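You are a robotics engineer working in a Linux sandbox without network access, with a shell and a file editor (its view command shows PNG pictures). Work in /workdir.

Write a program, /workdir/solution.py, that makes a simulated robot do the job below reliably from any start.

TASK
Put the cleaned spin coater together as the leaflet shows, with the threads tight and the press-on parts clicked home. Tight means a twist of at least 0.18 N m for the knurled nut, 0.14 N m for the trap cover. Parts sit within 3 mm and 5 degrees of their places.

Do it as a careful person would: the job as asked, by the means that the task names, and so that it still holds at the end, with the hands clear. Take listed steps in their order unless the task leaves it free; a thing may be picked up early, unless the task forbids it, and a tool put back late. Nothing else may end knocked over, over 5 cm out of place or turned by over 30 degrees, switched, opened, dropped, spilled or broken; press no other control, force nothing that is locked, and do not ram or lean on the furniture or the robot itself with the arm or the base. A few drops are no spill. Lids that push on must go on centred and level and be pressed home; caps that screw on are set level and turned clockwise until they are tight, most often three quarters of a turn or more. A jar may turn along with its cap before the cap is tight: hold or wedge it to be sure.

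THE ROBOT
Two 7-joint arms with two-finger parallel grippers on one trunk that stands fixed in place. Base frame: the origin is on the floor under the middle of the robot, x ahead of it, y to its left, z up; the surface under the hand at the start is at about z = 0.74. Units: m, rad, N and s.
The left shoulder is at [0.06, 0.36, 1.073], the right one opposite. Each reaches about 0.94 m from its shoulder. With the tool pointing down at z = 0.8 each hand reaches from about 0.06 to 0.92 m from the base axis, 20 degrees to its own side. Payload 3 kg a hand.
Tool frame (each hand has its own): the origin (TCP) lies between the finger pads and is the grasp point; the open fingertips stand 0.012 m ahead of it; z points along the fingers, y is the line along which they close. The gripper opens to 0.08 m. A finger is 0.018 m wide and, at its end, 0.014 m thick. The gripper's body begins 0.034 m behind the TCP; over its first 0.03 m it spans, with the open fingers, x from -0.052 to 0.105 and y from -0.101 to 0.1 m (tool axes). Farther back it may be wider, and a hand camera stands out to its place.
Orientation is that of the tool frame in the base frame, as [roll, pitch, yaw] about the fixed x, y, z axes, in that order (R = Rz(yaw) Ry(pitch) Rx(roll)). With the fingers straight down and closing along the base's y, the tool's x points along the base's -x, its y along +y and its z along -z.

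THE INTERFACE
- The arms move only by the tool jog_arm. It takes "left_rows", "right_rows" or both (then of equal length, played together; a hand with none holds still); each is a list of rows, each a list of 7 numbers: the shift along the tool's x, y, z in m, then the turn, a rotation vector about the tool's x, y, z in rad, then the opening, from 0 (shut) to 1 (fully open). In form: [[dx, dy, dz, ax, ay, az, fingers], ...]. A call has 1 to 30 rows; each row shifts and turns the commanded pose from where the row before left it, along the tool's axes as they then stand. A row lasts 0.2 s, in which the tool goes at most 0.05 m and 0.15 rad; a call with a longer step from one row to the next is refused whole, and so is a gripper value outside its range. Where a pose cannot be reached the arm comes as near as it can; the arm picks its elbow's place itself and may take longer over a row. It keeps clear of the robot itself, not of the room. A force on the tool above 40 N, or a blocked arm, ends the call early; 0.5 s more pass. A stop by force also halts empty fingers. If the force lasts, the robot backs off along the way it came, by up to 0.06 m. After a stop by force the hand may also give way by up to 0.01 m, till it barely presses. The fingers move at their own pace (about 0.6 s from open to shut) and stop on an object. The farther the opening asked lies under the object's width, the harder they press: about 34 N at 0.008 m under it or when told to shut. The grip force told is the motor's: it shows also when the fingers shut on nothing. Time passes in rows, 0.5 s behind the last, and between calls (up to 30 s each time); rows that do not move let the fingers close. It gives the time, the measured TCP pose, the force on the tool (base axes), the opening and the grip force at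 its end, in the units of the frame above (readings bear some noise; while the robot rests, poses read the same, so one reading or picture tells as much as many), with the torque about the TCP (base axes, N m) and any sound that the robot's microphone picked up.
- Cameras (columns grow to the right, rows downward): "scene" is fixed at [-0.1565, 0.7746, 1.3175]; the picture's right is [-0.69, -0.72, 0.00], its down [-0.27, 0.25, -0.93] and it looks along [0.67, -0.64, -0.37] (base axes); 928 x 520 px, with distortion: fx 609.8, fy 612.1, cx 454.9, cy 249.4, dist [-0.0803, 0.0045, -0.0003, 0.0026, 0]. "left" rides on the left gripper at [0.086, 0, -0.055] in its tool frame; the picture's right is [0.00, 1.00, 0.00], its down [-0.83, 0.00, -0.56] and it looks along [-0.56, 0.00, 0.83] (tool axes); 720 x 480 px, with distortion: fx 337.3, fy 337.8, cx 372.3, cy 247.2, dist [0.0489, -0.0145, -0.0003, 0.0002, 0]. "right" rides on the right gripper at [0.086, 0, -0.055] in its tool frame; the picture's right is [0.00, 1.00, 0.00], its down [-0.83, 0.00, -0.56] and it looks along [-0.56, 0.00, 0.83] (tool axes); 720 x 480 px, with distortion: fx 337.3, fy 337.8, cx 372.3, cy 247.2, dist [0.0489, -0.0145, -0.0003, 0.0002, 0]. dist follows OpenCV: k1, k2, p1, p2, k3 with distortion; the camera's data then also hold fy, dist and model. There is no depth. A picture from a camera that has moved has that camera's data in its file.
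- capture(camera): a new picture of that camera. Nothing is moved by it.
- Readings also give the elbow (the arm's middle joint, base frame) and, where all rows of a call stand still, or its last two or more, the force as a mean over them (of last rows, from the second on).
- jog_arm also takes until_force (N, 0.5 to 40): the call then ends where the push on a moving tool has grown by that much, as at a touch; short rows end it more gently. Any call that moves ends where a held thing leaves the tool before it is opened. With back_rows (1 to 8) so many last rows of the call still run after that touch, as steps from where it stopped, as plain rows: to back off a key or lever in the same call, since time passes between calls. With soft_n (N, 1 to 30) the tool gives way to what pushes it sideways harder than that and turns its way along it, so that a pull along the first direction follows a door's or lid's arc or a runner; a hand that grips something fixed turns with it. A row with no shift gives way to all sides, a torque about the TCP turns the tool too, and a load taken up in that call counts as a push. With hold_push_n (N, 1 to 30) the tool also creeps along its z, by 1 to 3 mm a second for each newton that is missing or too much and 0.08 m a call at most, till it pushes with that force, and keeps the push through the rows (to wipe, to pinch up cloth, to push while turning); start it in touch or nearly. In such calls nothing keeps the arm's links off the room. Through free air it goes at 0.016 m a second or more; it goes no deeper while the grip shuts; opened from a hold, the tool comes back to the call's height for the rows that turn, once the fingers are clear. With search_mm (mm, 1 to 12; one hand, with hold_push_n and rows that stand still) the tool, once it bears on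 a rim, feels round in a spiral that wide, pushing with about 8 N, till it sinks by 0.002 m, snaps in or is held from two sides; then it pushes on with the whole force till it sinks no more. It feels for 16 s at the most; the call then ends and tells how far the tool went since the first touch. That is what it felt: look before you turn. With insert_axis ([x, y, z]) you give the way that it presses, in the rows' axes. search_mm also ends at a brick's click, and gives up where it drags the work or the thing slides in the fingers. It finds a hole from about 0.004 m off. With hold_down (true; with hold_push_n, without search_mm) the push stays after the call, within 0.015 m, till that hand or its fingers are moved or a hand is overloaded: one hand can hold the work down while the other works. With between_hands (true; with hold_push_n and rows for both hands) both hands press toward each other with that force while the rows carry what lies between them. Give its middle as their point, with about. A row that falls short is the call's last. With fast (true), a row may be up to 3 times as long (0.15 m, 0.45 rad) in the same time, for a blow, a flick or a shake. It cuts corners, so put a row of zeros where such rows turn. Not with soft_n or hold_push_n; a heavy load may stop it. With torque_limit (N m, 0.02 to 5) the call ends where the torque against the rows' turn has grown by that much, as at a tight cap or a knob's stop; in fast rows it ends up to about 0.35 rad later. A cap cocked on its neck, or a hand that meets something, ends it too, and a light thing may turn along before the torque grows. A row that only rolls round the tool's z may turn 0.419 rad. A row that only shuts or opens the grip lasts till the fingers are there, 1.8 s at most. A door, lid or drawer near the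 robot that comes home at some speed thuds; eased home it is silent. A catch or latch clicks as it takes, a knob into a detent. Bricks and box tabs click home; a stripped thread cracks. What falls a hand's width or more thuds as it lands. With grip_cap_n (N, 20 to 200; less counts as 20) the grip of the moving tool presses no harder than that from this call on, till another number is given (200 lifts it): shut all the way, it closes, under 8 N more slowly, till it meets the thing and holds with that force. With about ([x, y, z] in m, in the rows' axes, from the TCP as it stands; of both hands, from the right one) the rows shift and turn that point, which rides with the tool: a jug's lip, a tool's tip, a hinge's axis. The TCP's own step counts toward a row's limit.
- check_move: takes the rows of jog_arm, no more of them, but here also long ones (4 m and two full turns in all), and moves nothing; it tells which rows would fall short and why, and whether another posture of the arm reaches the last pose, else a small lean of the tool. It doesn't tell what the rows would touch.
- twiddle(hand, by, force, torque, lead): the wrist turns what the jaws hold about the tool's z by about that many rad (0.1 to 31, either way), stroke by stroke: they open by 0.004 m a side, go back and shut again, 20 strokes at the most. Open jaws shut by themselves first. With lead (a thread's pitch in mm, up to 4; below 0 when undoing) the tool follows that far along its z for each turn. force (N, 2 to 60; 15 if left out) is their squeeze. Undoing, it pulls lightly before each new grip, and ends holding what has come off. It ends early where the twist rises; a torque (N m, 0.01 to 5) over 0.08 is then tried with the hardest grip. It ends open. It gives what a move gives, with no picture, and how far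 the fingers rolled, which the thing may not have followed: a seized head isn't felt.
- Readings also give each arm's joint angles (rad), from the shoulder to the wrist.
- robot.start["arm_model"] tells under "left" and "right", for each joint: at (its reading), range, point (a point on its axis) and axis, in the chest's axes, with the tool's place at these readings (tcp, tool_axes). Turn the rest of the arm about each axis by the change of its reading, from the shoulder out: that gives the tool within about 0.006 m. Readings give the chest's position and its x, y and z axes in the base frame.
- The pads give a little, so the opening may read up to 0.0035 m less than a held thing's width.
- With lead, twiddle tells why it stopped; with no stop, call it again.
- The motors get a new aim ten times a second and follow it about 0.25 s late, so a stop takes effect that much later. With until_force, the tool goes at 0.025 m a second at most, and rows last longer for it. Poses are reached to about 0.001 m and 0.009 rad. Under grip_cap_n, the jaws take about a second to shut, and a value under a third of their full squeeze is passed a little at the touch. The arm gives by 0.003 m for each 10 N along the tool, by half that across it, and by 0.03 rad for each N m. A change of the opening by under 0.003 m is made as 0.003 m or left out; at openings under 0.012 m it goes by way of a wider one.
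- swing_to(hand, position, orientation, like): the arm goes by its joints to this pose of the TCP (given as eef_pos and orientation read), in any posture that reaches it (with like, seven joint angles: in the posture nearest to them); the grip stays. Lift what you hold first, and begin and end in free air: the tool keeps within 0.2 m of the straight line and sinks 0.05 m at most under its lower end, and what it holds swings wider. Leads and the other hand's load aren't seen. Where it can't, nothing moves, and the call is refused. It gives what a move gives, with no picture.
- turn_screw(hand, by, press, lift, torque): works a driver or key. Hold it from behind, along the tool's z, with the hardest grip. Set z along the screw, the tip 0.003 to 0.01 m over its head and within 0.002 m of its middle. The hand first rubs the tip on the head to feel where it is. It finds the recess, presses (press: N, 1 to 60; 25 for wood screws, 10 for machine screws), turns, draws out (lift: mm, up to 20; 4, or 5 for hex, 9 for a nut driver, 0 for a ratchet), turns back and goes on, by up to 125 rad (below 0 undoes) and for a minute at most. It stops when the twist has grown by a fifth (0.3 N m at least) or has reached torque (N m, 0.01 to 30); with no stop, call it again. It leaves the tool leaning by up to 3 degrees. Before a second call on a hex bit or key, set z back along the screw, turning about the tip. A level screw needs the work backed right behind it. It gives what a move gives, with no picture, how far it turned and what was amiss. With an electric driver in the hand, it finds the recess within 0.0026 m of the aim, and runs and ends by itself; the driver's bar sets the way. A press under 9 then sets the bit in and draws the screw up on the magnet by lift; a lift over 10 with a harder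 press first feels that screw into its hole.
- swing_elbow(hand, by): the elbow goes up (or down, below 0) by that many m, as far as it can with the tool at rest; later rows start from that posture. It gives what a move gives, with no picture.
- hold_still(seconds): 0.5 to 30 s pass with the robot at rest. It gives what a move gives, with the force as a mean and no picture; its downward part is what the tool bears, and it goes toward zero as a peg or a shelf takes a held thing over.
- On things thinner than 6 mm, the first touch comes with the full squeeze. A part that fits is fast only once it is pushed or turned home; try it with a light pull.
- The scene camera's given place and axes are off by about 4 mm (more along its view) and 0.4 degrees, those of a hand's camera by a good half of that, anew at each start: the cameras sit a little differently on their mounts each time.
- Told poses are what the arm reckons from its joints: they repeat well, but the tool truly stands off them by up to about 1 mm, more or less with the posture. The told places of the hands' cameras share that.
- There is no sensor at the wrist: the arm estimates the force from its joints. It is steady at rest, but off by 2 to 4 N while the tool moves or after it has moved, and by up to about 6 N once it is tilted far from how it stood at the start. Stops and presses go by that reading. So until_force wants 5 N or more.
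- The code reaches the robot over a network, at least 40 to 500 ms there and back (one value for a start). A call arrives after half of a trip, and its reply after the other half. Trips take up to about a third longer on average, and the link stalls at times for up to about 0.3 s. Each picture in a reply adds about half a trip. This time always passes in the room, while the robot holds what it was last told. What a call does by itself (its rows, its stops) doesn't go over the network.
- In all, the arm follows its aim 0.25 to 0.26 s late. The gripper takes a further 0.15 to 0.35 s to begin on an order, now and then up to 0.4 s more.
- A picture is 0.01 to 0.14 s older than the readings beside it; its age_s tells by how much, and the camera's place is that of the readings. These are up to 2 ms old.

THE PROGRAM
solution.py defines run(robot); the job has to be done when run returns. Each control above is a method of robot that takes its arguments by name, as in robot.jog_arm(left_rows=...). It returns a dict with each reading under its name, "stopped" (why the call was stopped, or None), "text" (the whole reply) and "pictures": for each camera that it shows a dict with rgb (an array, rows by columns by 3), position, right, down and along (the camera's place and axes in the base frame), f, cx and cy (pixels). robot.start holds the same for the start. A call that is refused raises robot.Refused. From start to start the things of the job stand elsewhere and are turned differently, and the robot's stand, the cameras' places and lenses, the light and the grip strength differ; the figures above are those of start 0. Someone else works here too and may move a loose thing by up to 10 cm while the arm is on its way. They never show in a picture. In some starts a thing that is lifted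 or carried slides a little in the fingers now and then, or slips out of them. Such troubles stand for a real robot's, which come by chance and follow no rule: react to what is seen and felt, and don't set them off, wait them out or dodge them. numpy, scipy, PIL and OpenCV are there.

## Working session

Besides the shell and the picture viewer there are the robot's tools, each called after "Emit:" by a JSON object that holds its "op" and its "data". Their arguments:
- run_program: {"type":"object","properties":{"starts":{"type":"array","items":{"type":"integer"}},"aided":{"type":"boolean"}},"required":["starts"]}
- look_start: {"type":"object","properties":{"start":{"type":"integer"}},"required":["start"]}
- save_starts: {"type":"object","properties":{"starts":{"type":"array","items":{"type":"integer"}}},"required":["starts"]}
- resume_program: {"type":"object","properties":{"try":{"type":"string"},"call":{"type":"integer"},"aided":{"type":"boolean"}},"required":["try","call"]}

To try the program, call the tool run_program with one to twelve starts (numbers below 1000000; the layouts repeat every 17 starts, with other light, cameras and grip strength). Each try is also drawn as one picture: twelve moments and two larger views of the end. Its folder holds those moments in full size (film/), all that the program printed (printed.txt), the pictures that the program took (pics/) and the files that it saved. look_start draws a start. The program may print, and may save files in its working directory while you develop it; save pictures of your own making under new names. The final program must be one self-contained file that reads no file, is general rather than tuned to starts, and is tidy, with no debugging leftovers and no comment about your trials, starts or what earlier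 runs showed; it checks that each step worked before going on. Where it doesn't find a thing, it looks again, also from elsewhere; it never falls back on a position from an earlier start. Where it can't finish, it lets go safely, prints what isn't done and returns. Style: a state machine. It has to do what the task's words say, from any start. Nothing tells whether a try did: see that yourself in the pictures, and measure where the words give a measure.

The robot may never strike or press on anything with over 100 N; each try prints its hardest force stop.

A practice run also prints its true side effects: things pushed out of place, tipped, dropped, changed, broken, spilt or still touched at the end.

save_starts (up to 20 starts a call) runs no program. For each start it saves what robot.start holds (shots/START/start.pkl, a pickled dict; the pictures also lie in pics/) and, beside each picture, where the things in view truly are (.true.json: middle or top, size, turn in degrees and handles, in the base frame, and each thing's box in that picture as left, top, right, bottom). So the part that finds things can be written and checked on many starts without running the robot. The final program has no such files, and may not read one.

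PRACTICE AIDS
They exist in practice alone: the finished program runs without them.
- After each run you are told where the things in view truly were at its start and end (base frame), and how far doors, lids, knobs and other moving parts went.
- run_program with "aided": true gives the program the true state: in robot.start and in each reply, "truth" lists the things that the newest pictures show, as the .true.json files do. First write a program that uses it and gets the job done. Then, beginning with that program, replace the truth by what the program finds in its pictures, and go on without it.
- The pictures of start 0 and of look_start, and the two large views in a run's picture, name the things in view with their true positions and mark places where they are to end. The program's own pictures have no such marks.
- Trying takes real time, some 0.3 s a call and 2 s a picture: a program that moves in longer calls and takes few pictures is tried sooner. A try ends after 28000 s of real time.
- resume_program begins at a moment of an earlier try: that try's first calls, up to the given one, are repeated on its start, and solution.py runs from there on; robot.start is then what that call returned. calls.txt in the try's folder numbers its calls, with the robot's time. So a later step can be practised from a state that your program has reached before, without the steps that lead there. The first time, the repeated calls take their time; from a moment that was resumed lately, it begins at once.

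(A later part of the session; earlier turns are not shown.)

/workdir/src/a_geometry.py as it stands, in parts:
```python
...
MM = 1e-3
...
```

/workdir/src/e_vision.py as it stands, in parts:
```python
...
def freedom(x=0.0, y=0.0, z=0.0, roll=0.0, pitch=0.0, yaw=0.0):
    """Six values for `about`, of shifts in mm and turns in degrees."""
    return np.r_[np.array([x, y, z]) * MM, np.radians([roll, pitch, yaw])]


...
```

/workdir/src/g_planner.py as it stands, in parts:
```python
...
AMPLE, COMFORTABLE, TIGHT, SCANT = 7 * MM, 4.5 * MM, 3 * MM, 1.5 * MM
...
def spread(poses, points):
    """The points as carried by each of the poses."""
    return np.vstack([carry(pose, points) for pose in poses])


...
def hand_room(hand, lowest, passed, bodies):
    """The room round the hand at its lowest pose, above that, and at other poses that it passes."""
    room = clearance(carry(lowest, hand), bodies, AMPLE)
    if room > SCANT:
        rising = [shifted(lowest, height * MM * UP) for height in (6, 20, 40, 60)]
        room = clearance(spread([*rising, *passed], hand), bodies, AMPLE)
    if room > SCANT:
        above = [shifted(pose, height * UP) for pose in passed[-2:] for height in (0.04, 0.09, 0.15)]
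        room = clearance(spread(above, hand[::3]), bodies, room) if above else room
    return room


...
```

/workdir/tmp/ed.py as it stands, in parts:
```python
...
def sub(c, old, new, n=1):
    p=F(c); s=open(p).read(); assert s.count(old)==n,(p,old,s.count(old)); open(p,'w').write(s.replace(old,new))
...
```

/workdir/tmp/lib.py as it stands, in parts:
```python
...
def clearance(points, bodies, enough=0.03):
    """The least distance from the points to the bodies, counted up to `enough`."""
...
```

```bash
cd /workdir && cat src/h_job.py | head -330
```

```text
# --------------------------------------------------------------------------------------
# The job, as a state machine
# --------------------------------------------------------------------------------------

STATIONS = [(0.34, 0.58), (0.53, 0.58), (0.72, 0.58), (0.74, 0.34), (0.72, 0.10),
            (0.53, 0.10), (0.53, 0.34), (0.34, 0.10), (0.34, 0.34)]
STATION_SHIFTS = [(0, 0), (0.04, -0.06), (-0.03, 0.06)]
MOST_SETBACKS, MOST_PLANS = 7, 14   # for one part
MOST_SHOVES = 6
SEEN, FAINT = 0.38, 0.28            # the support from which on a thing counts as seen, or just barely


class State(Enum):
    SURVEY = auto()      # picture the table and find the base
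    CALIBRATE = auto()   # learn how the cameras sit on the hands
    FIND = auto()        # find the loose parts in those pictures
    SEEK = auto()        # look from near for a part that lies, has toppled or was moved
    CHOOSE = auto()      # plan the leaflet's next step
    SHOVE = auto()       # push the base to where there is reach and room
    APPROACH = auto()    # look at the part from near
    GRASP = auto()
    OFFER = auto()       # hold a toppled part out to the other hand
    TAKE = auto()        # take it by its top with that hand
    BRING = auto()       # bring it over its place and look at both
    INSERT = auto()
    RELEASE = auto()
    PRESS = auto()       # press it home with the fingertips if it has not clicked in the grip
    INSPECT = auto()
    SCREW = auto()
    RECOVER = auto()
    FINISH = auto()
    DONE = auto()


class Job:
    """Each state is a method that does one step, checks it and returns the next state."""

    def __init__(self, robot):
        reading = dict(robot.start)
        self.robot = robot
        self.arms = [Arm(robot, "left", reading), Arm(robot, "right", reading)]
        self.bench = Bench()
        self.planner = Planner(self.bench, self.arms)
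        self.steps = list(PARTS.values())   # what is still to be done, in the leaflet's order
        self.part = self.steps[0]           # the part in hand, or about to be
        self.arm = self.arms[1]             # the arm at work; the other one is parked
        self.setbacks, self.plans = Counter(), Counter()
        self.surveys = self.shoves = 0
        self.failed = None                  # the state of the last setback since the last survey
        self.calibrated = False
        self.views = []
        self.lost = {}                      # where parts were before they went missing
        self.leads = []                     # where they may be now
        self.push = self.plan = self.handover = self.way = None
        self.hold = None                    # the part's pose in the tool, while it is held
        self.unscrewed = 0.0                # rad that a threaded part is still to be turned

    @property
    def held(self):
        return Body(self.part.solids, self.arm.pose @ self.hold)

    @property
    def foot(self):
        """The height of the held part's foot over the table, in mm."""
        return (self.held.pose[2, 3] - self.bench.base.pose[2, 3]) / MM

    def run(self, state=State.SURVEY):
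        while state is not State.DONE:
            try:
                state = getattr(self, state.name.lower())()
            except (Setback, self.robot.Refused) as setback:
                hopeless, self.failed = self.note(setback) > MOST_SETBACKS + 2, state
                state = State.DONE if state is State.FINISH else State.FINISH if hopeless else State.RECOVER
        left = ", ".join(part.name for part in self.steps)
        print(f"Not done: {left}." if left else "The spin coater is put together.")

    def note(self, setback):
        """Reports a setback; tells how many the present part has had."""
        print(f"{self.part.name}: {setback}")
        self.setbacks[self.part.name] += 1
        return self.setbacks[self.part.name]

    # ---- Knowing the table

    def survey(self):
        shift = STATION_SHIFTS[self.surveys % len(STATION_SHIFTS)]
        self.surveys += 1
        self.views, self.failed = [], None
        for arm in sorted(self.arms, key=lambda arm: arm is self.arm):
            self.park(self.take_turn(arm))
            for x, y in np.add(STATIONS, shift):
                self.planner.travel(arm, frame((x, arm.side * y, HIGH), DOWN))
                self.views.append(arm.look())
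        if self.bench.base is None or self.refit_base(self.views, spans=freedom(14, 14, yaw=8)) < SEEN:
            base = find_base(self.views, Sweep(self.views))
            if base is None:
                raise Setback("the base was not found")
            self.bench.base = base
        return State.FIND if self.calibrated else State.CALIBRATE

    def calibrate(self):
        bench = self.bench
        far = {arm: [view for view in self.views if view.arm is arm] for arm in self.arms}
        for arm in self.arms:
            bench.base, _ = fit_camera(arm, far[arm], bench.base)
        bench.surroundings = find_surroundings(self.views, Sweep(self.views), bench.base)
        over_post = carry(bench.base.pose, np.array([*POST, 255]) * MM)
        for arm in self.arms[::-1]:
            near = self.look_round(arm, self.planner.lookouts(arm, over_post))
            bench.base, share = fit_camera(arm, far[arm] + near, bench.base)
            if share < SEEN:
                raise Setback("the base does not show where it was found")
        self.calibrated = True
        return State.FIND

    def find(self):
        bench, sweep = self.bench, Sweep(self.views)
        bench.surroundings = find_surroundings(self.views, sweep, bench.base)
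        last, bench.loose = bench.loose, {}
        for name, body in last.items():
            fitted, share, _ = examine(self.views, body, bench.obstacles())
            if share > 0.35 and name != self.part.name:
                bench.loose[name] = fitted
            else:
                self.lost[name] = body.ground
        unknown = [part for part in self.missing() if part.name not in self.lost and stands(part.stances[0])]
        bench.loose |= find_upright(self.views, sweep, unknown, bench)
        del sweep
        self.leads = find_leads(self.views, self.missing(), self.lost, bench, 6 + 4 * self.setbacks[self.part.name])
        return State.SEEK

    def seek(self):
        if not self.leads:
            return State.CHOOSE
        spot, others, offers = self.leads[0][1], self.bench.obstacles(), []
        views = self.look_round(*self.planner.viewpoints(spot, max(part.size for part in self.missing())))
        for part, its_spot in self.leads:
            if np.linalg.norm(its_spot - spot) < 0.02 and part not in (offer[1] for offer in offers):
                body, merit = find_fallen(views, part, its_spot, others, 6)
                offers.append((merit + 0.1 * np.log(part.size) if merit > FAINT else -np.inf, part, body))
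        merit, part, body = max(offers, key=lambda offer: offer[0])
        self.leads = [lead for lead in self.leads if np.linalg.norm(lead[1] - spot) >= 0.02]
        if np.isfinite(merit):
            self.leads = [lead for lead in self.leads if lead[0] is not part]
            if part.tube and part.name in self.lost:
                body = min(body, end_for_end(part, body),
                           key=lambda way: np.linalg.norm(way.pose[:3, 3] - self.lost[part.name]))
            self.bench.loose[part.name] = body
        return State.SEEK

    def missing(self):
        return [part for part in self.steps if part.name not in self.bench.mounted | self.bench.loose]

    def look_round(self, arm, lookouts):
        views = []
        for pose, posture in lookouts:
            self.planner.travel(self.take_turn(arm), pose, posture)
            views.append(arm.look())
        return views

    def refit_base(self, views, hiding=(), spans=freedom(3, 3)):
        """Fits the base with all that is on it to the views; tells how well they bear it out."""
        self.bench.base.pose[2, 3] = TABLE
        bodies = self.bench.assembly()
        pivot = frame(self.bench.goal(self.part)[:3, 3])
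        motion, share = settle(views, bodies, hiding, freedom(2, 2, 0.5, yaw=0.5), spans, pivot)
        if share > SEEN:
            self.bench.base = self.bench.base.moved(motion)
        return share

    def check_base(self, view, hiding=()):
        if self.refit_base([view], hiding) < SEEN:
            raise Setback("the base does not show where it was")

    def refit(self, body, views, others, span=0.0, rise=0.0):
        """The body, which stands on something level, fitted to the views, and its support."""
        turning = lies(body.pose) or isinstance(body.solids[0], Block)
        motion, share = settle(views, [body], others, freedom(2, 2, rise, yaw=2 * turning),
                               freedom(span, span, yaw=3 * turning) if span else None)
        return body.moved(motion), share

    # ---- Making ready for the next step

    def choose(self):
        if not self.steps:
            return State.FINISH
        planner, self.part = self.planner, self.steps[0]
        part, may_shove = self.part, self.shoves < MOST_SHOVES
        self.plans[part.name] += 1
        if self.plans[part.name] > MOST_PLANS or self.setbacks[part.name] >= MOST_SETBACKS:
            return State.FINISH
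        if part.name in self.bench.mounted:
            return State.SCREW
        if part.name not in self.bench.loose:
            raise Setback("it was not found")
        self.push = may_shove and planner.drawing_near(self.steps)
        if not self.push:
            self.plan = planner.moving(part, self.arm)
            if not roomy(self.plan, TIGHT):
                if clearing := planner.clearing(part, self.arm):
                    self.part, self.plan = clearing
                else:
                    self.push = may_shove and planner.making_room(part, self.steps)
        if not self.push and not self.plan:
            raise Setback("there is no way to take it")
        return State.SHOVE if self.push else State.APPROACH

    def shove(self):
        """The fingers rise a little as they slide the base, which takes weight off its feet."""
        push, bench = self.push, self.bench
        arm, course = self.take_turn(push.arm), unit(push.shift)
        start = inverse(bench.base.pose) @ push.way.poses[0]
        self.shoves += 1
        arm.ask_opening(push.opening)
        self.planner.travel(arm, push.way.poses[-1], push.way.posture)
        self.check_base(arm.look())
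        start, touch = bench.base.pose @ start, push.gap * course
        arm.close_in(start)
        if not push.gap:
            arm.shut()
        pushed, distance, rise = 0.0, np.linalg.norm(push.shift), (8 if push.gap else 3) * MM
        for _ in range(15):
            stopped = arm.feel(touch + (distance - pushed) * course + rise * UP, 36,
                               via=(touch, touch + (5 * course + 3 * UP) * MM))
            before, pushed = pushed, max((arm.pose - start)[:3, 3] @ course - push.gap, 0)
            arm.move(shifted(start, pushed * course + touch), shifted(start, pushed * course))
            if not stopped or pushed > distance - 8 * MM or pushed < before + 2 * MM:
                break
        bench.base = bench.base.moved(frame(pushed * course))
        arm.open(push.opening)
        arm.move(back(arm.pose, STANDOFF), step=0.02)
        return State.SURVEY

    # ---- Fetching a part

    def approach(self):
        name, pick = self.part.name, self.plan.pick
        arm = self.take_turn(self.plan.arm)
        arm.ask_opening(self.plan.width + SLACK)
        self.planner.travel(arm, pick.poses[-1], pick.posture)
        self.views = [arm.look()]
        expected, others = self.bench.loose[name], self.bench.obstacles(name)
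        body, share = self.refit(expected, self.views, others, span=8)
        if name in self.lost and not self.part.tube:
            flipped, _ = self.refit(end_for_end(self.part, body), self.views, others, span=2)
            body, share = likelier(self.views, [body, flipped], others)
        if share < SEEN:
            raise Setback("it is not where it was seen")
        self.bench.loose[name] = body
        if np.linalg.norm((body.pose - expected.pose)[:3, 3]) > 5 * MM:
            return State.CHOOSE
        pick.poses = body.pose @ inverse(expected.pose) @ pick.poses
        return State.GRASP

    def grasp(self):
        arm, name = self.arm, self.part.name
        others = self.bench.obstacles(name)
        arm.close_in(self.plan.pick.poses[0])
        self.views.append(arm.look())
        body, share = self.refit(self.bench.loose[name], self.views, others, rise=0.7)
        if min(share, support(sights_of(self.views[-1:], [body], others))) < FAINT:
            raise Setback("it does not lie between the fingers")
        self.bench.loose[name] = body
        arm.shut()
        if not arm.grips(self.plan.width):
            raise Setback("the fingers did not close on it")
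        body, _ = self.refit(body, [arm.look()], others, span=2)
        self.hold = inverse(arm.pose) @ squared(body)
        arm.move(shifted(arm.pose, 0.06 * UP), step=0.02)
        return State.BRING if self.plan.target else State.OFFER

    def offer(self):
        arm, part, width = self.arm, self.part, self.plan.width
        self.check_grip()
        self.has_slid(arm.look())
        self.way, self.handover = (self.planner.meeting(arm, part, self.hold, width, {})
                                   or self.planner.meeting(arm, part, self.hold, width, {}, SCANT) or (None, None))
        if self.way is None:
            raise Setback("it cannot be handed over as it is held")
        self.planner.travel(arm, self.way.poses[0], self.way.posture, Body(part.solids, self.hold).skin, part.name)
        if self.has_slid(arm.look()):
            return State.OFFER
        self.handover.pick.poses = arm.pose @ inverse(self.way.poses[0]) @ self.handover.pick.poses
        return State.TAKE

    def take(self):
        giver, taker, plan = self.arm, self.handover.arm, self.handover
        hold, views = inverse(plan.pick.poses[0]) @ self.held.pose, []
        taker.ask_opening(plan.width + SLACK)
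        self.planner.travel(taker, plan.pick.poses[-1], plan.pick.posture, but=self.part.name)
        for distance in (0.06, 0.03, 0.03):
            views.append(taker.look())
            motion, share = settle(views, [self.held], [hand_body(giver.pose, giver.opening)],
                                   freedom(1, 1, 1, pitch=1), freedom(2, 2, 2), giver.pose)
            if share > FAINT:
                self.hold = inverse(giver.pose) @ motion @ self.held.pose
            taker.move(back(self.held.pose @ inverse(hold), distance), step=0.02)
        taker.close_in(self.held.pose @ inverse(hold))
        taker.shut()
        if not taker.grips(plan.width):
            raise Setback("the second hand did not get it")
        giver.open(self.plan.width + RELEASE)
        self.arm, self.plan, self.hold = taker, plan, hold
        giver.move(back(giver.pose, 0.09), step=0.02)
        self.park(giver)
        return State.BRING

    def bring(self):
        arm, part, bench = self.arm, self.part, self.bench
        self.check_grip()
        self.way = self.planner.placing(arm, part, self.hold, self.plan.width, self.plan.target)
        if self.way is None:
            raise Setback("there is no way to put it in as it is held")
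        self.planner.travel(arm, self.way.poses[-1], self.way.posture,
                            Body(part.solids, self.hold).skin, part.name)
        view = arm.look()
        if self.has_slid(view):
            return State.BRING
        if self.plan.target.final:
            self.check_base(view, [self.held])
            if part.host:
                host, share = self.refit(bench.on_base(part.host), [view],
                                         [self.held, *bench.assembly(part.host)], span=4)
                if share > SEEN:
                    bench.mounted[part.host] = inverse(bench.base.pose) @ host.pose
        return State.INSERT

    def check_grip(self):
```

```bash
cd /workdir && cat src/h_job.py | tail -n +331; cat tmp/ed.py; sed -n 338,366p src/g_planner.py
```

```text
        if not self.arm.grips(self.plan.width):
            raise Setback("it has slipped out")

    def has_slid(self, view):
        """Whether the part has slid or swung in the fingers; if so, takes over how it lies now.

        The more a guess supposes, the better the picture has to bear it out.
        """
        across, _, along = self.hold[:3, 2]
        crosswise = abs(along) < 0.65
        pivot = view.tool @ frame(rotation=turn((0, 0 if crosswise else np.arctan(across / along), 0)))
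        guesses = [(0.0, freedom(y=1, z=0.5), None),
                   (0.08, freedom(0.3 + crosswise, 0.5, 2, pitch=0.3), freedom(4 * crosswise, z=10)),
                   (0.19, freedom(0.3 + crosswise, 0.5, 2, pitch=2), freedom(4 * crosswise, z=10, pitch=16))]
        fits = [settle([view], [self.held], [], spreads, spans, pivot) for _, spreads, spans in guesses]
        best = np.argmax([share - handicap for (_, share), (handicap, _, _) in zip(fits, guesses)])
        if best:
            self.hold = inverse(view.tool) @ fits[best][0] @ view.tool @ self.hold
        return bool(best)

    # ---- Putting it in its place

    def insert(self):
        arm, part, target = self.arm, self.part, self.plan.target
        goal = self.way.poses[0] @ self.hold
        if target.final:
            home = self.bench.goal(part)
            goal = upright(*home[:3, 3], heading(home if part.offsets else goal))
        tool = goal @ inverse(self.hold)
        arm.move(self.way.poses[1], shifted(tool, (target.depth + 0.025) * UP), step=0.02)
        for height in (0.012, 0.004):
            arm.move(shifted(arm.pose, (goal - self.held.pose)[:3, 3] + (target.depth + height) * UP))
        if not target.final:
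            arm.feel(-0.016 * UP)
            return State.RELEASE
        arm.heard = ""
        for attempt in range(4):
            if attempt > (self.foot < part.mouth - 20):
                arm.search(10)
            arm.feel((part.rests - 7 - self.foot) * MM * UP, 14 if attempt else 8, step=2.5 * MM)
            self.check_grip()
            doubt = np.clip((part.mouth - part.rests) / 3, 1.7, 5 if attempt > 1 else 1.7)
            if self.foot < part.rests + doubt:
                if part.clicks:
                    arm.press(28, (part.rests - part.seat + 2) * MM)
                aside = (self.bench.base.pose @ part.home - self.held.pose)[:3, 3] * (1, 1, 0)
                if part.host and np.linalg.norm(aside) > 1.2 * MM:
                    arm.feel(aside, step=MM)
                return State.RELEASE
        raise Setback("it does not go in")

    def release(self):
        arm, part = self.arm, self.part
        self.bench.loose[part.name] = self.held
        self.hold = None
        arm.open(self.plan.width + RELEASE)
        arm.move(back(arm.pose, 0.045), step=0.02)
        return State.PRESS if self.plan.target.final and part.clicks and "snap" not in arm.heard else State.INSPECT

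    def press(self):
        arm, part = self.arm, self.part
        top = np.r_[self.bench.loose[part.name].pose[:2, 3], TABLE + part.rests * MM + part.height]
        fingers = carry(arm.pose, finger_points(0))
        tips = fingers[fingers[:, 2] < fingers[:, 2].min() + 1.5 * MM].mean(0)
        away, shift = arm.pose, top + 0.01 * UP - tips
        raised, above = shifted(away, max(shift[2], 0) * UP), shifted(away, shift)
        arm.shut()
        arm.move(raised, above, step=0.02)
        arm.feel(-0.02 * UP)
        arm.press(33, 0.01)
        arm.move(above, raised, away, step=0.02)
        arm.open(self.plan.width + RELEASE)
        if "snap" not in arm.heard:
            raise Setback("it does not click home")
        return State.INSPECT

    def inspect(self):
        arm, part, bench = self.arm, self.part, self.bench
        left = bench.loose[part.name]
        if not self.plan.target.final:
            bench.loose[part.name] = left.moved(frame((TABLE - left.ground[2]) * UP))
            return State.SURVEY if self.failed else State.CHOOSE
        height = TABLE + (part.rests if part.pitch else part.seat) * MM
        left, views = Body(part.solids, upright(*left.pose[:2, 3], height, heading(left.pose))), []
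        for lookout in [None, *self.planner.lookouts(arm, left.centre + 0.11 * UP)[:3]]:
            if lookout:
                self.planner.travel(arm, *lookout)
            views.append(arm.look())
            self.refit_base(views, [left])
            body, share = self.refit(left, views[-2:], bench.assembly(), span=5 if lookout else 3)
            off = np.linalg.norm((body.pose - bench.base.pose @ part.home)[:2, 3])
            if share > SEEN and off < 3 * MM:
                break
        if share < SEEN:
            raise Setback("it does not show in its place")
        if off > 3 * MM and not part.clicks and self.setbacks[part.name] < 2:
            self.note("it sits off its place")
            bench.loose[part.name] = body
            return State.CHOOSE
        del bench.loose[part.name]
        bench.mounted[part.name] = inverse(bench.base.pose) @ body.pose
        if part.pitch:
            self.unscrewed = 2 * np.pi * (part.rests - part.seat) / part.pitch
        else:
            self.steps.pop(0)
        return State.CHOOSE

    def screw(self):
        part, bench = self.part, self.bench
        offers = [(*strokes, arm) for arm in self.arms
                  if (strokes := self.planner.strokes(arm, part, bench.goal(part)))]
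        if not offers:
            raise Setback("there is no room to turn it")
        first, posture, longest, arm = max(offers, key=lambda offer: offer[2] + 0.5 * (offer[3] is self.arm))
        self.take_turn(arm).ask_opening(part.width * MM + SLACK)
        self.planner.travel(arm, back(first, STANDOFF), posture)
        self.check_base(arm.look())
        self.unscrewed = max(self.unscrewed, 0)
        first[:3, 3] = bench.goal(part)[:3, 3] + part.grips[0] * MM * UP
        stops = 0
        while stops < (2 if self.unscrewed < 1 else 4):
            if self.unscrewed < -8:
                raise Setback("it does not get tight")
            stops = stops + 1 if self.stroke(first, longest) else stops * (self.unscrewed < 0)
        if self.unscrewed > 5:
            raise Setback("it binds before it is down")
        arm.move(back(arm.pose, 0.045), step=0.02)
        bench.mounted[part.name][2, 3] = part.home[2, 3]
        self.steps.pop(0)
        return State.CHOOSE

    def stroke(self, first, longest):
        """Takes the threaded part anew and turns it on, slowly near the end; tells whether it stopped.

        The twist asked for is well over the one needed, for its reading is rough. It is
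        lowered where the count of turns shows that the fingers slip.
        """
        arm, part = self.arm, self.part
        tool = shifted(first, max(self.unscrewed, 0) / (2 * np.pi) * part.pitch * MM * UP)
        if arm.pose[2, 3] > tool[2, 3] + 0.01:
            arm.close_in(tool)
        arm.move(tool)
        arm.shut()
        if not arm.grips(part.width * MM):
            raise Setback("the fingers did not close on it")
        angle, pace = (self.unscrewed - 2, 0.4) if self.unscrewed > 3 else (max(self.unscrewed, 0) + 0.7, 0.06)
        limit = float(np.interp(self.unscrewed, (-5, -2), (part.tight + 0.08, 0.4)))
        stopped, turned = arm.roll(min(angle, longest, 30 * pace), pace, torque_limit=limit)
        self.unscrewed -= turned
        arm.open(part.width * MM + SLACK)
        arm.roll(-max(turned, 0.01))
        return bool(stopped)

    # ---- Setbacks, and the end

    def recover(self):
        arm, part, failures = self.arm, self.part, self.setbacks[self.part.name]
        self.withdraw(self.planner.other(arm), 0.09)
        self.park(self.planner.other(arm))
        if self.hold is not None and arm.grips(self.plan.width):
            if self.failed is State.INSERT:
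                arm.nudge(shifted(arm.pose, max(part.mouth + 30 - self.foot, 10) * MM * UP))
            if self.way is None or failures % 3 == 0:
                self.plan.target = self.planner.setting_down(arm, part, self.hold, self.plan.width) or self.plan.target
            return State.BRING if self.plan.target else State.OFFER
        if self.hold is not None:
            self.note_drop()
        self.withdraw(arm, 0.04)
        if failures >= MOST_SETBACKS:
            return State.FINISH
        return State.INSPECT if self.failed is State.RELEASE else State.SURVEY

    def note_drop(self):
        """Takes the part that has slipped out to be straight below: where it was, in its place or on the table."""
        held, part, bench = self.held, self.part, self.bench
        if np.linalg.norm((held.pose - bench.loose[part.name].pose)[:2, 3]) > 0.01:
            home = np.linalg.norm((held.pose - bench.goal(part))[:2, 3]) < 0.01
            bench.loose[part.name] = held.moved(frame((TABLE + home * part.rests * MM - held.ground[2]) * UP))
        self.hold = None

    def finish(self):
        if self.hold is not None:
            self.arm.feel((TABLE - 5 * MM - self.held.ground[2]) * UP)
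            self.withdraw(self.arm, 0.04)
        self.park(self.arm)
        return State.DONE

    def withdraw(self, arm, distance):
        """Opens the fingers and draws them out from among things."""
        if arm.asked == 0:
            arm.open(arm.opening + SLACK)
        if not self.is_parked(arm):
            arm.nudge(back(arm.pose, distance))

    def take_turn(self, arm):
        """Makes this the arm at work, with the other one out of its way."""
        if arm is not self.arm:
            self.park(self.arm)
            self.arm = arm
        return arm

    def park(self, arm):
        if not self.is_parked(arm):
            self.planner.travel(arm, park_pose(arm.side))
        arm.open(FULL_OPENING)

    @staticmethod
    def is_parked(arm):
        return np.abs(arm.pose - park_pose(arm.side)).max() < 0.02


def run(robot):
    Job(robot).run()
import glob
def F(c): return glob.glob(f'/workdir/src/{c}_*.py')[0] if len(c)==1 else c
def sub(c, old, new, n=1):
    p=F(c); s=open(p).read(); assert s.count(old)==n,(p,old,s.count(old)); open(p,'w').write(s.replace(old,new))
def between(c, a, b, new):
    p=F(c); s=open(p).read(); assert s.count(a)==1,(p,a,s.count(a)); i=s.index(a); j=s.index(b,i) if b else len(s); open(p,'w').write(s[:i]+new+s[j:])
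                if place:
                    merit = pick.merit + place.merit - AMPLE - cost - 0.5 * MM * (arm is not active)
                    if not best or merit > best.merit:
                        best = Plan(merit, arm, pick, width, target)
        return best

    def can_move(self, part, room):
        """Whether the part can be brought on its way home with so much room round the hand that takes it."""
        return (any((pick := self.picking(arm, part, tools, width)) and pick.room > room
                    for _, tools, _, width in self.grasps(part, self.bench.loose[part.name]) for arm in self.arms)
                and roomy(self.moving(part, None), room))

    def free_spots(self, part, pose):
        """Targets on the table, handy and clear of everything else, for the part tilted as at `pose`."""
        others = np.vstack([body.skin[:, :2] for body in self.bench.obstacles(part.name)])
        grid = np.array(list(itertools.product(np.arange(0.38, 0.7, 0.02), np.arange(-0.4, 0.41, 0.02))))
        room = np.array([np.linalg.norm(others - spot, axis=1).min() for spot in grid])
        room[HOUSING[0].distance(carry(inverse(self.bench.base.pose), np.c_[
            grid, np.full(len(grid), TABLE + 0.03)])) < 0] = 0
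        merit = np.minimum(room, 0.14) - 0.05 * np.linalg.norm(grid - (0.5, 0), axis=1)
        merit[room < part.size / 2 + 0.025] = 0
        stance = part.stances[0] if part.wide and pose[2, 2] > 0 else standing(Body(part.solids, pose)).pose
        for _ in range(6 if stands(part.stances[0]) or not stands(pose) else 0):
            if merit.max() > 0:
                spot = grid[merit.argmax()]
                merit[np.linalg.norm(grid - spot, axis=1) < 0.12] = 0
                yield Target([frame((*spot, TABLE)) @ spin @ stance for spin in SPINS])

    def fetching(self, part, active):
```

```bash
cd /workdir/tmp && python - <<'E'
from ed import *
sub('g', "room = clearance(spread([*rising, *passed], hand), bodies, AMPLE)", "room = clearance(spread([*rising, *passed], hand), bodies, min(room + 2 * MM, AMPLE))")
sub('h', """                   (0.19, freedom(0.3 + crosswise""", """                   (0.11, freedom(2, 0.5, 0.5, pitch=0.3), freedom(10)),
                   (0.19, freedom(0.3 + crosswise""")
E
cd .. && ./mk.sh && cat src/a_geometry.py src/e_vision.py; cat tmp/p1.py
```

```text
import copy
import itertools
from collections import Counter
from dataclasses import dataclass, field, replace
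from enum import Enum, auto

import cv2
import numpy as np
from scipy import fft
from scipy.spatial.transform import Rotation

MM = 1e-3
UP = np.array([0.0, 0.0, 1.0])


# --------------------------------------------------------------------------------------
# Frames
# --------------------------------------------------------------------------------------

def turn(vector):
    """Rotation matrix of a rotation vector."""
    return cv2.Rodrigues(np.asarray(vector, float))[0]


def turn_vector(matrix):
    return Rotation.from_matrix(matrix).as_rotvec()


def frame(position=(0, 0, 0), rotation=None):
    pose = np.eye(4)
    pose[:3, 3] = position
    if rotation is not None:
        pose[:3, :3] = rotation
    return pose


def upright(x, y, z, yaw=0.0):
    return frame((x, y, z), turn(yaw * UP))


def shifted(pose, shift):
    return frame(pose[:3, 3] + shift, pose[:3, :3])


def inverse(pose):
    return frame(-pose[:3, 3] @ pose[:3, :3], pose[:3, :3].T)


def carry(pose, points):
    """Points given in the frame `pose`, expressed in its parent frame."""
    return np.asarray(points) @ pose[:3, :3].T + pose[:3, 3]


def unit(vectors):
    return vectors / np.maximum(np.linalg.norm(vectors, axis=-1, keepdims=True), 1e-12)


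def wrap(angle):
    return (angle + np.pi) % (2 * np.pi) - np.pi


def heading(pose):
    return np.arctan2(pose[1, 0], pose[0, 0])


def roll_pitch_yaw(pose):
    yaw = heading(pose)
    rest = turn(-yaw * UP) @ pose[:3, :3]
    return [float(np.arctan2(-rest[1, 2], rest[1, 1])), float(np.arctan2(-rest[2, 0], rest[0, 0])), float(yaw)]


def angle_between(a, b):
    return np.arctan2(np.linalg.norm(np.cross(a, b)), np.dot(a, b))


def turn_onto(a, b):
    """The smallest rotation that takes direction a to direction b."""
    return turn(unit(np.cross(a, b)) * angle_between(a, b))


# --------------------------------------------------------------------------------------
# Pictures, and models held against their edges
# --------------------------------------------------------------------------------------

class Layer:
    """An image of real values, kept as whole numbers to spare memory."""

    def __init__(self, values, kind=np.int16):
        self.step = np.float32(max(np.abs(values).max(), 1e-6) / np.iinfo(kind).max)
        self.steps = np.rint(values / self.step).astype(kind)

    @property
    def values(self):
        return self.steps * self.step

    def at(self, pixels):
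        """Its values at any array of pixel positions."""
        flat, depth = np.asarray(pixels, np.float32).reshape(-1, 2), self.steps.shape[2:]
        rows = np.pad(flat, ((0, -len(flat) % 512 + 512), (0, 0))).reshape(-1, 512, 2)
        steps = cv2.remap(self.steps, rows, None, cv2.INTER_LINEAR)
        return steps.reshape(-1, *depth)[:len(flat)].reshape(pixels.shape[:-1] + depth) * self.step


def edge_field(image, floor):
    """Per pixel the direction of the edge as (cos, sin) of twice its angle, up to 1 long."""
    across, down = (cv2.Sobel(image, -1, *order, scale=1 / 8) for order in ((1, 0), (0, 1)))
    xx, yy, xy = (cv2.GaussianBlur(cv2.transform(a * b, np.ones((1, 3))), (0, 0), 0.6)
                  for a, b in ((across, across), (down, down), (across, down)))
    strength = np.sqrt(xx + yy) + 1e-6
    return np.dstack([yy - xx, -2 * xy]) / (strength * (strength + floor))[..., None]


def doubled(directions):
    x, y = np.moveaxis(unit(directions), -1, 0)
    return np.stack([x * x - y * y, 2 * x * y], -1)


def finger_hulls(opening):
    """Corners of convex pieces that cover the fingers, in the tool frame."""
    half = opening / 2 / MM
    levels = [[(x, half + y, z) for x in (-wide, wide) for y in span] for z, wide, span
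              in ((12.5, 9.5, (-0.3, 14.5)), (-6.5, 9.5, (-0.3, 18)), (-36, 12, (4, 40)))]
    return [np.array(low + high) * (1, side, 1) * MM
            for low, high in zip(levels, levels[1:]) for side in (-1, 1)]


class View:
    """A picture from a hand's camera, freed of distortion."""

    def __init__(self, picture, arm):
        self.arm = arm
        self.lens = np.array([[picture["f"], 0, picture["cx"]],
                              [0, picture.get("fy", picture["f"]), picture["cy"]], [0, 0, 1]])
        axes = np.transpose([picture["right"], picture["down"], picture["along"]])
        self.told = frame(picture["position"], Rotation.from_matrix(axes).as_matrix())
        self.tool = arm.pose
        rgb = np.asarray(picture["rgb"], np.float32)
        self.size = rgb.shape[1::-1]
        source, _ = cv2.initUndistortRectifyMap(self.lens, np.array(picture.get("dist", np.zeros(5))),
                                                None, self.lens, self.size, cv2.CV_32FC2)
        image = cv2.GaussianBlur(cv2.remap(rgb, source, None, cv2.INTER_CUBIC), (0, 0), 0.6)
        self.grain = 3 + 2 * float(np.median(np.linalg.norm(np.diff(image, axis=1), axis=2)))
        usable = ((source > 0) & (source < np.array(self.size) - 1)).all(2).astype(np.uint8)
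        for hull in finger_hulls(arm.opening):
            corners = self.project(carry(self.tool, hull))
            cv2.fillConvexPoly(usable, cv2.convexHull(np.rint(corners).astype(np.int32)), 0)
        usable = cv2.erode(usable, np.ones((5, 5)), borderValue=0)
        self.image, self.usable = Layer(image), Layer(usable, np.uint8)
        self.field = Layer(edge_field(image, self.grain) * usable[..., None])

    @property
    def pose(self):
        return self.told @ self.arm.mount

    @property
    def eye(self):
        return self.pose[:3, 3]

    def pixels(self, seen):
        """Pixel positions of points given in the camera's frame."""
        return seen @ self.lens[:2].T / np.maximum(seen[..., 2:], 5 * MM)

    def project(self, points):
        return self.pixels(carry(inverse(self.pose), points))

    def shows(self, points, others=()):
        """Which of the points lie in the picture with nothing in front of them."""
        shown = self.usable.at(self.project(points)) > 0.99
        shown &= carry(inverse(self.pose), points)[:, 2] > 0.01
        for body in others:
            shown[shown] = ~body.hides(points[shown], self.eye)
        return shown

    def blurred(self, point, width):
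        """A copy whose edges are smeared over this width, taken at the point's distance."""
        view, sigma = copy.copy(self), width * self.lens[0, 0] / np.linalg.norm(self.eye - point)
        view.field = Layer(cv2.GaussianBlur(self.field.values, (0, 0), sigma))
        return view

    def tint(self, body):
        """How much lighter and how much redder than its surroundings the body looks."""
        pixels = self.project(body.edges(self.eye)[0])
        middle = (pixels.min(0) + pixels.max(0)) / 2
        inside, around = np.zeros((2, *self.size[::-1]), np.uint8)
        cv2.fillConvexPoly(inside, cv2.convexHull(np.rint(0.8 * pixels + 0.2 * middle).astype(np.int32)), 1)
        cv2.circle(around, np.rint(middle).astype(int), int(1.5 * np.abs(pixels - middle).max() + 25), 1, -1)
        if not (inside.any() and (around > inside).any()):
            return 0.0, 0.0
        own, other = (np.median(self.image.steps[mask > 0], axis=0) * self.image.step + 2
                      for mask in (inside, around > inside))
        red, green, _ = np.log(np.maximum(own, 1) / np.maximum(other, 1))
        return green, red - green


@dataclass
class Sight:
    """Some edges, and the view that is to show them."""

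    view: View
    points: np.ndarray
    tangents: np.ndarray

    def trace(self, motions):
        """The edges' pixels and directions after one motion of the bodies, or each of many."""
        seen = np.swapaxes(inverse(self.view.pose) @ motions, -1, -2)
        pixels, ahead = (self.view.pixels(points @ seen[..., :3, :3] + seen[..., 3:, :3])
                         for points in (self.points, self.points + 0.1 * MM * self.tangents))
        return pixels, ahead - pixels

    def agreement(self, motions):
        """For each motion, how much the picture bears the edges out, summed over their points."""
        sums = []
        for some in np.array_split(motions, len(motions) * len(self.points) // 60000 + 1):
            pixels, directions = self.trace(some)
            aligned = (self.view.field.at(pixels) * doubled(directions)).sum(-1)
            sums.append(np.maximum(aligned, -0.1).sum(-1))
        return np.concatenate(sums)

    def matches(self, motion, reach):
        """For each point the picture's edge nearby: its pixel, its normal and a weight."""
        pixels, directions = self.trace(motion)
        normals = unit(directions)[:, ::-1] * (1, -1)
        steps = np.arange(-reach - 0.75, reach + 0.76, 0.25)
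        strip = self.view.image.at(pixels[:, None] + steps[:, None] * normals[:, None])
        slope = np.linalg.norm(strip[:, 4:] - strip[:, :-4], axis=2)
        before, here, after = slope[:, :-2], slope[:, 1:-1], slope[:, 2:]
        offsets = steps[3:-3] + 0.125 * (after - before) / np.maximum(2 * here - before - after, 1e-3)
        merit = here / (here + self.view.grain) * ((here >= before) & (here > after))
        best = np.arange(len(pixels)), (merit * np.exp(-0.5 * (steps[3:-3] / reach) ** 2)).argmax(1)
        found = pixels + np.clip(offsets[best], -reach, reach)[:, None] * normals
        aligned = (self.view.field.at(found) * doubled(directions)).sum(1)
        return found, normals, np.maximum(aligned, 0) * (merit[best] > 0)


def support(sights, motion=np.eye(4)):
    """The share of the visible edges that the pictures bear out."""
    count = sum(len(sight.points) for sight in sights)
    return sum(sight.agreement(motion[None])[0] for sight in sights) / max(count, 30)


def fit(sights, motion, spreads, reaches=(2.5, 1.5, 1.25)):
    """Adjusts some values until the edges lie on those in the pictures.

    motion(values, sight) moves the sight's edges; `spreads` tells how far each value may be
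    expected to lie from zero.
    """
    scaled = np.zeros(len(spreads))
    for reach in reaches if sights else ():
        matches = [sight.matches(motion(scaled * spreads, sight), reach) for sight in sights]
        trust = np.concatenate([weight for _, _, weight in matches])

        def misses(trial):
            return np.concatenate([((sight.trace(motion(trial * spreads, sight))[0] - found) * normals).sum(1)
                                   for sight, (found, normals, _) in zip(sights, matches)])

        miss = misses(scaled)
        slope = np.transpose([(misses(scaled + 0.01 * row) - miss) / 0.01 for row in np.eye(len(scaled))])
        step = np.zeros_like(scaled)
        for _ in range(8):
            weighted = slope.T * trust / (1 + ((miss + slope @ step) / (0.4 * reach)) ** 2)
            step = -np.linalg.solve(weighted @ slope + 4 * np.eye(len(step)), weighted @ miss + 4 * scaled)
        scaled = scaled + step
    return scaled * spreads


def about(pivot, changes):
    """The motions that shift along and turn about the pivot's axes by six values each."""
    motions = np.tile(np.eye(4), (*changes.shape[:-1], 1, 1))
    motions[..., :3, :3] = Rotation.from_rotvec(changes[..., 3:]).as_matrix()
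    motions[..., :3, 3] = changes[..., :3]
    return pivot @ motions @ inverse(pivot)


def freedom(x=0.0, y=0.0, z=0.0, roll=0.0, pitch=0.0, yaw=0.0):
    """Six values for `about`, of shifts in mm and turns in degrees."""
    return np.r_[np.array([x, y, z]) * MM, np.radians([roll, pitch, yaw])]


def sights_of(views, bodies, others=()):
    """For each view that shows any, the edges of the bodies that it shows."""
    sights = []
    for view in views:
        points, tangents = joined([body.edges(view.eye) for body in bodies])
        if (shown := view.shows(points, [*bodies, *others])).sum() > 5:
            sights.append(Sight(view, points[shown], tangents[shown]))
    return sights


def trials(sights, pivot, spans):
    """Motions about the pivot that cover the spans finely enough for these sights."""
    pace = min(np.linalg.norm(sight.view.eye - pivot[:3, 3]) for sight in sights) / 170
    lever = max(np.linalg.norm(sight.points - pivot[:3, 3], axis=1).mean() for sight in sights)
    counts = np.minimum(np.ceil(spans * np.repeat([1, lever], 3) / pace), 14).astype(int)
    grid = itertools.product(*(np.linspace(-span, span, 2 * n + 1) for span, n in zip(spans, counts)))
    return about(pivot, np.array(list(grid)))


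def evidence(sights, motions):
    """For each motion, what speaks for the edges: those borne out count for it, the others against."""
    return sum(sight.agreement(motions) - 0.3 * len(sight.points) for sight in sights)


def settle(views, bodies, others, spreads, spans=None, pivot=None):
    """The motion that brings the bodies onto their edges in the views, and its support.

    All motions within `spans` are tried first; the best one is then refined.
    """
    pivot = frame(bodies[0].centre) if pivot is None else pivot
    sights, rough = sights_of(views, bodies, others), np.eye(4)
    if sights and spans is not None:
        motions = trials(sights, pivot, spans)
        rough = motions[evidence(sights, motions).argmax()]
        pivot = rough @ pivot
        sights = sights_of(views, [body.moved(rough) for body in bodies], others)
    fine = about(pivot, fit(sights, lambda change, _: about(pivot, change), spreads))
    return fine @ rough, support(sights, fine)


def fit_camera(arm, views, body):
    """Finds how the arm's camera really sits from its views of a known body."""
    spreads = np.r_[freedom(3, 3, 0.1, yaw=1), freedom(2, 2, 3, 0.25, 0.25, 0.25)]
    for _ in range(2):
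        pivot = frame(body.centre)
        values = fit(sights_of(views, [body]),
                     lambda trial, sight: inverse(about(sight.view.pose, trial[6:])) @ about(pivot, trial[:6]),
                     spreads, (6, 4, 2.5, 1.5, 1.25))
        arm.mount = arm.mount @ about(np.eye(4), values[6:])
        body = body.moved(about(pivot, values[:6]))
    return body, support(sights_of(views, [body]))
from dev import *
import sys
class R: pass
def setup(n):
    r=R(); r.start=pickle.load(open(f'shots/{n}/start.pkl','rb')); j=Job(r)
    Bp,O,F=pickle.load(open('tmp/layouts.pkl','rb'))[n]; b=j.bench
    b.base=Body(HOUSING+FIXTURES,Bp); b.surroundings=[Body({'L':LEAFLET,'S':STAND,'B':LINER_BOX}[k],p) for k,p in O]; b.loose={k:Body(PARTS[k].solids,p) for k,p in F.items()}
    if n==4: b.loose['syringe filter'].pose[2,3]+=.004
    setup.job=j
    return b,j.arms,j.planner
short=lambda k:k.split()[-1][:4]+k[0]*('chuck' in k)
def simulate(j):
    b,pl,arms=j.bench,j.planner,j.arms; t=time.time(); out=['over%.0f'%(pl.overreach(j.steps)*1e3)]
    while j.steps:
        t1=time.time()
        try: st=j.choose()
        except Setback: st=None
        part=j.part; k=part.name; s=short(k); t1=time.time()-t1; p=j.plan
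        if st is None or st is State.FINISH: out.append(s+':NONE'+'<%.0fs>'%t1)
        elif st is State.SHOVE:
            j.shoves+=1; b.base=b.base.moved(frame(j.push.shift)); out.append('%s:SHOVE%s%s/%d<%.0fs>'%(s,j.push.arm.hand[0],np.rint(j.push.shift[:2]*1e3).astype(int),j.push.opening*1e3,t1)); continue
        else:
            j.arm=p.arm; tool=p.pick.poses[0]; pose=squared(b.loose[k])
            hold=inverse(tool)@pose
            if p.target is None:
                _,p=pl.meeting(p.arm,part,hold,p.width,{}); out.append(s+':HAND'); hold=inverse(p.pick.poses[0])@_.poses[0]@hold
            w=pl.placing(p.arm,part,hold,p.width,p.target); tl=round(np.degrees(np.arcsin(tool[2,0])))
            x='%s%s'%(p.arm.hand[0].upper(),('%+d'%tl if tl else '')+('w' if p.width<.005 else ''))
            low=min(p.pick.room,w.room if w else 0)<.0035
            if low: x+='(%.0f,%.0f)'%(p.pick.room*1e3,w.room*1e3 if w else -1)
            if part.pitch:
                q=max([round(float(q[2]),1) if q else 0 for q in (pl.strokes(a,part,b.goal(part)) for a in arms)])
                if q<1.5: x+='[%.1f]'%q
            if t1>15: x+='<%.0fs>'%t1
            if len(x)>5 or abs(tl)>25: out.append(s+':'+x)
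            if not p.target.final:
                b.loose[k]=Body(part.solids,w.poses[0]@hold); out.append(s+'->%s'%b.loose[k].centre[:2]); continue
        del b.loose[k]; b.mounted[k]=part.home; j.steps.pop(0)
    return '%.0fs '%(time.time()-t)+' '.join(out)
if __name__=='__main__':
  for n in (map(int,sys.argv[1:]) if sys.argv[1:] else sorted(pickle.load(open('tmp/layouts.pkl','rb')))):
    setup(n); print(n,simulate(setup.job),flush=True)
```

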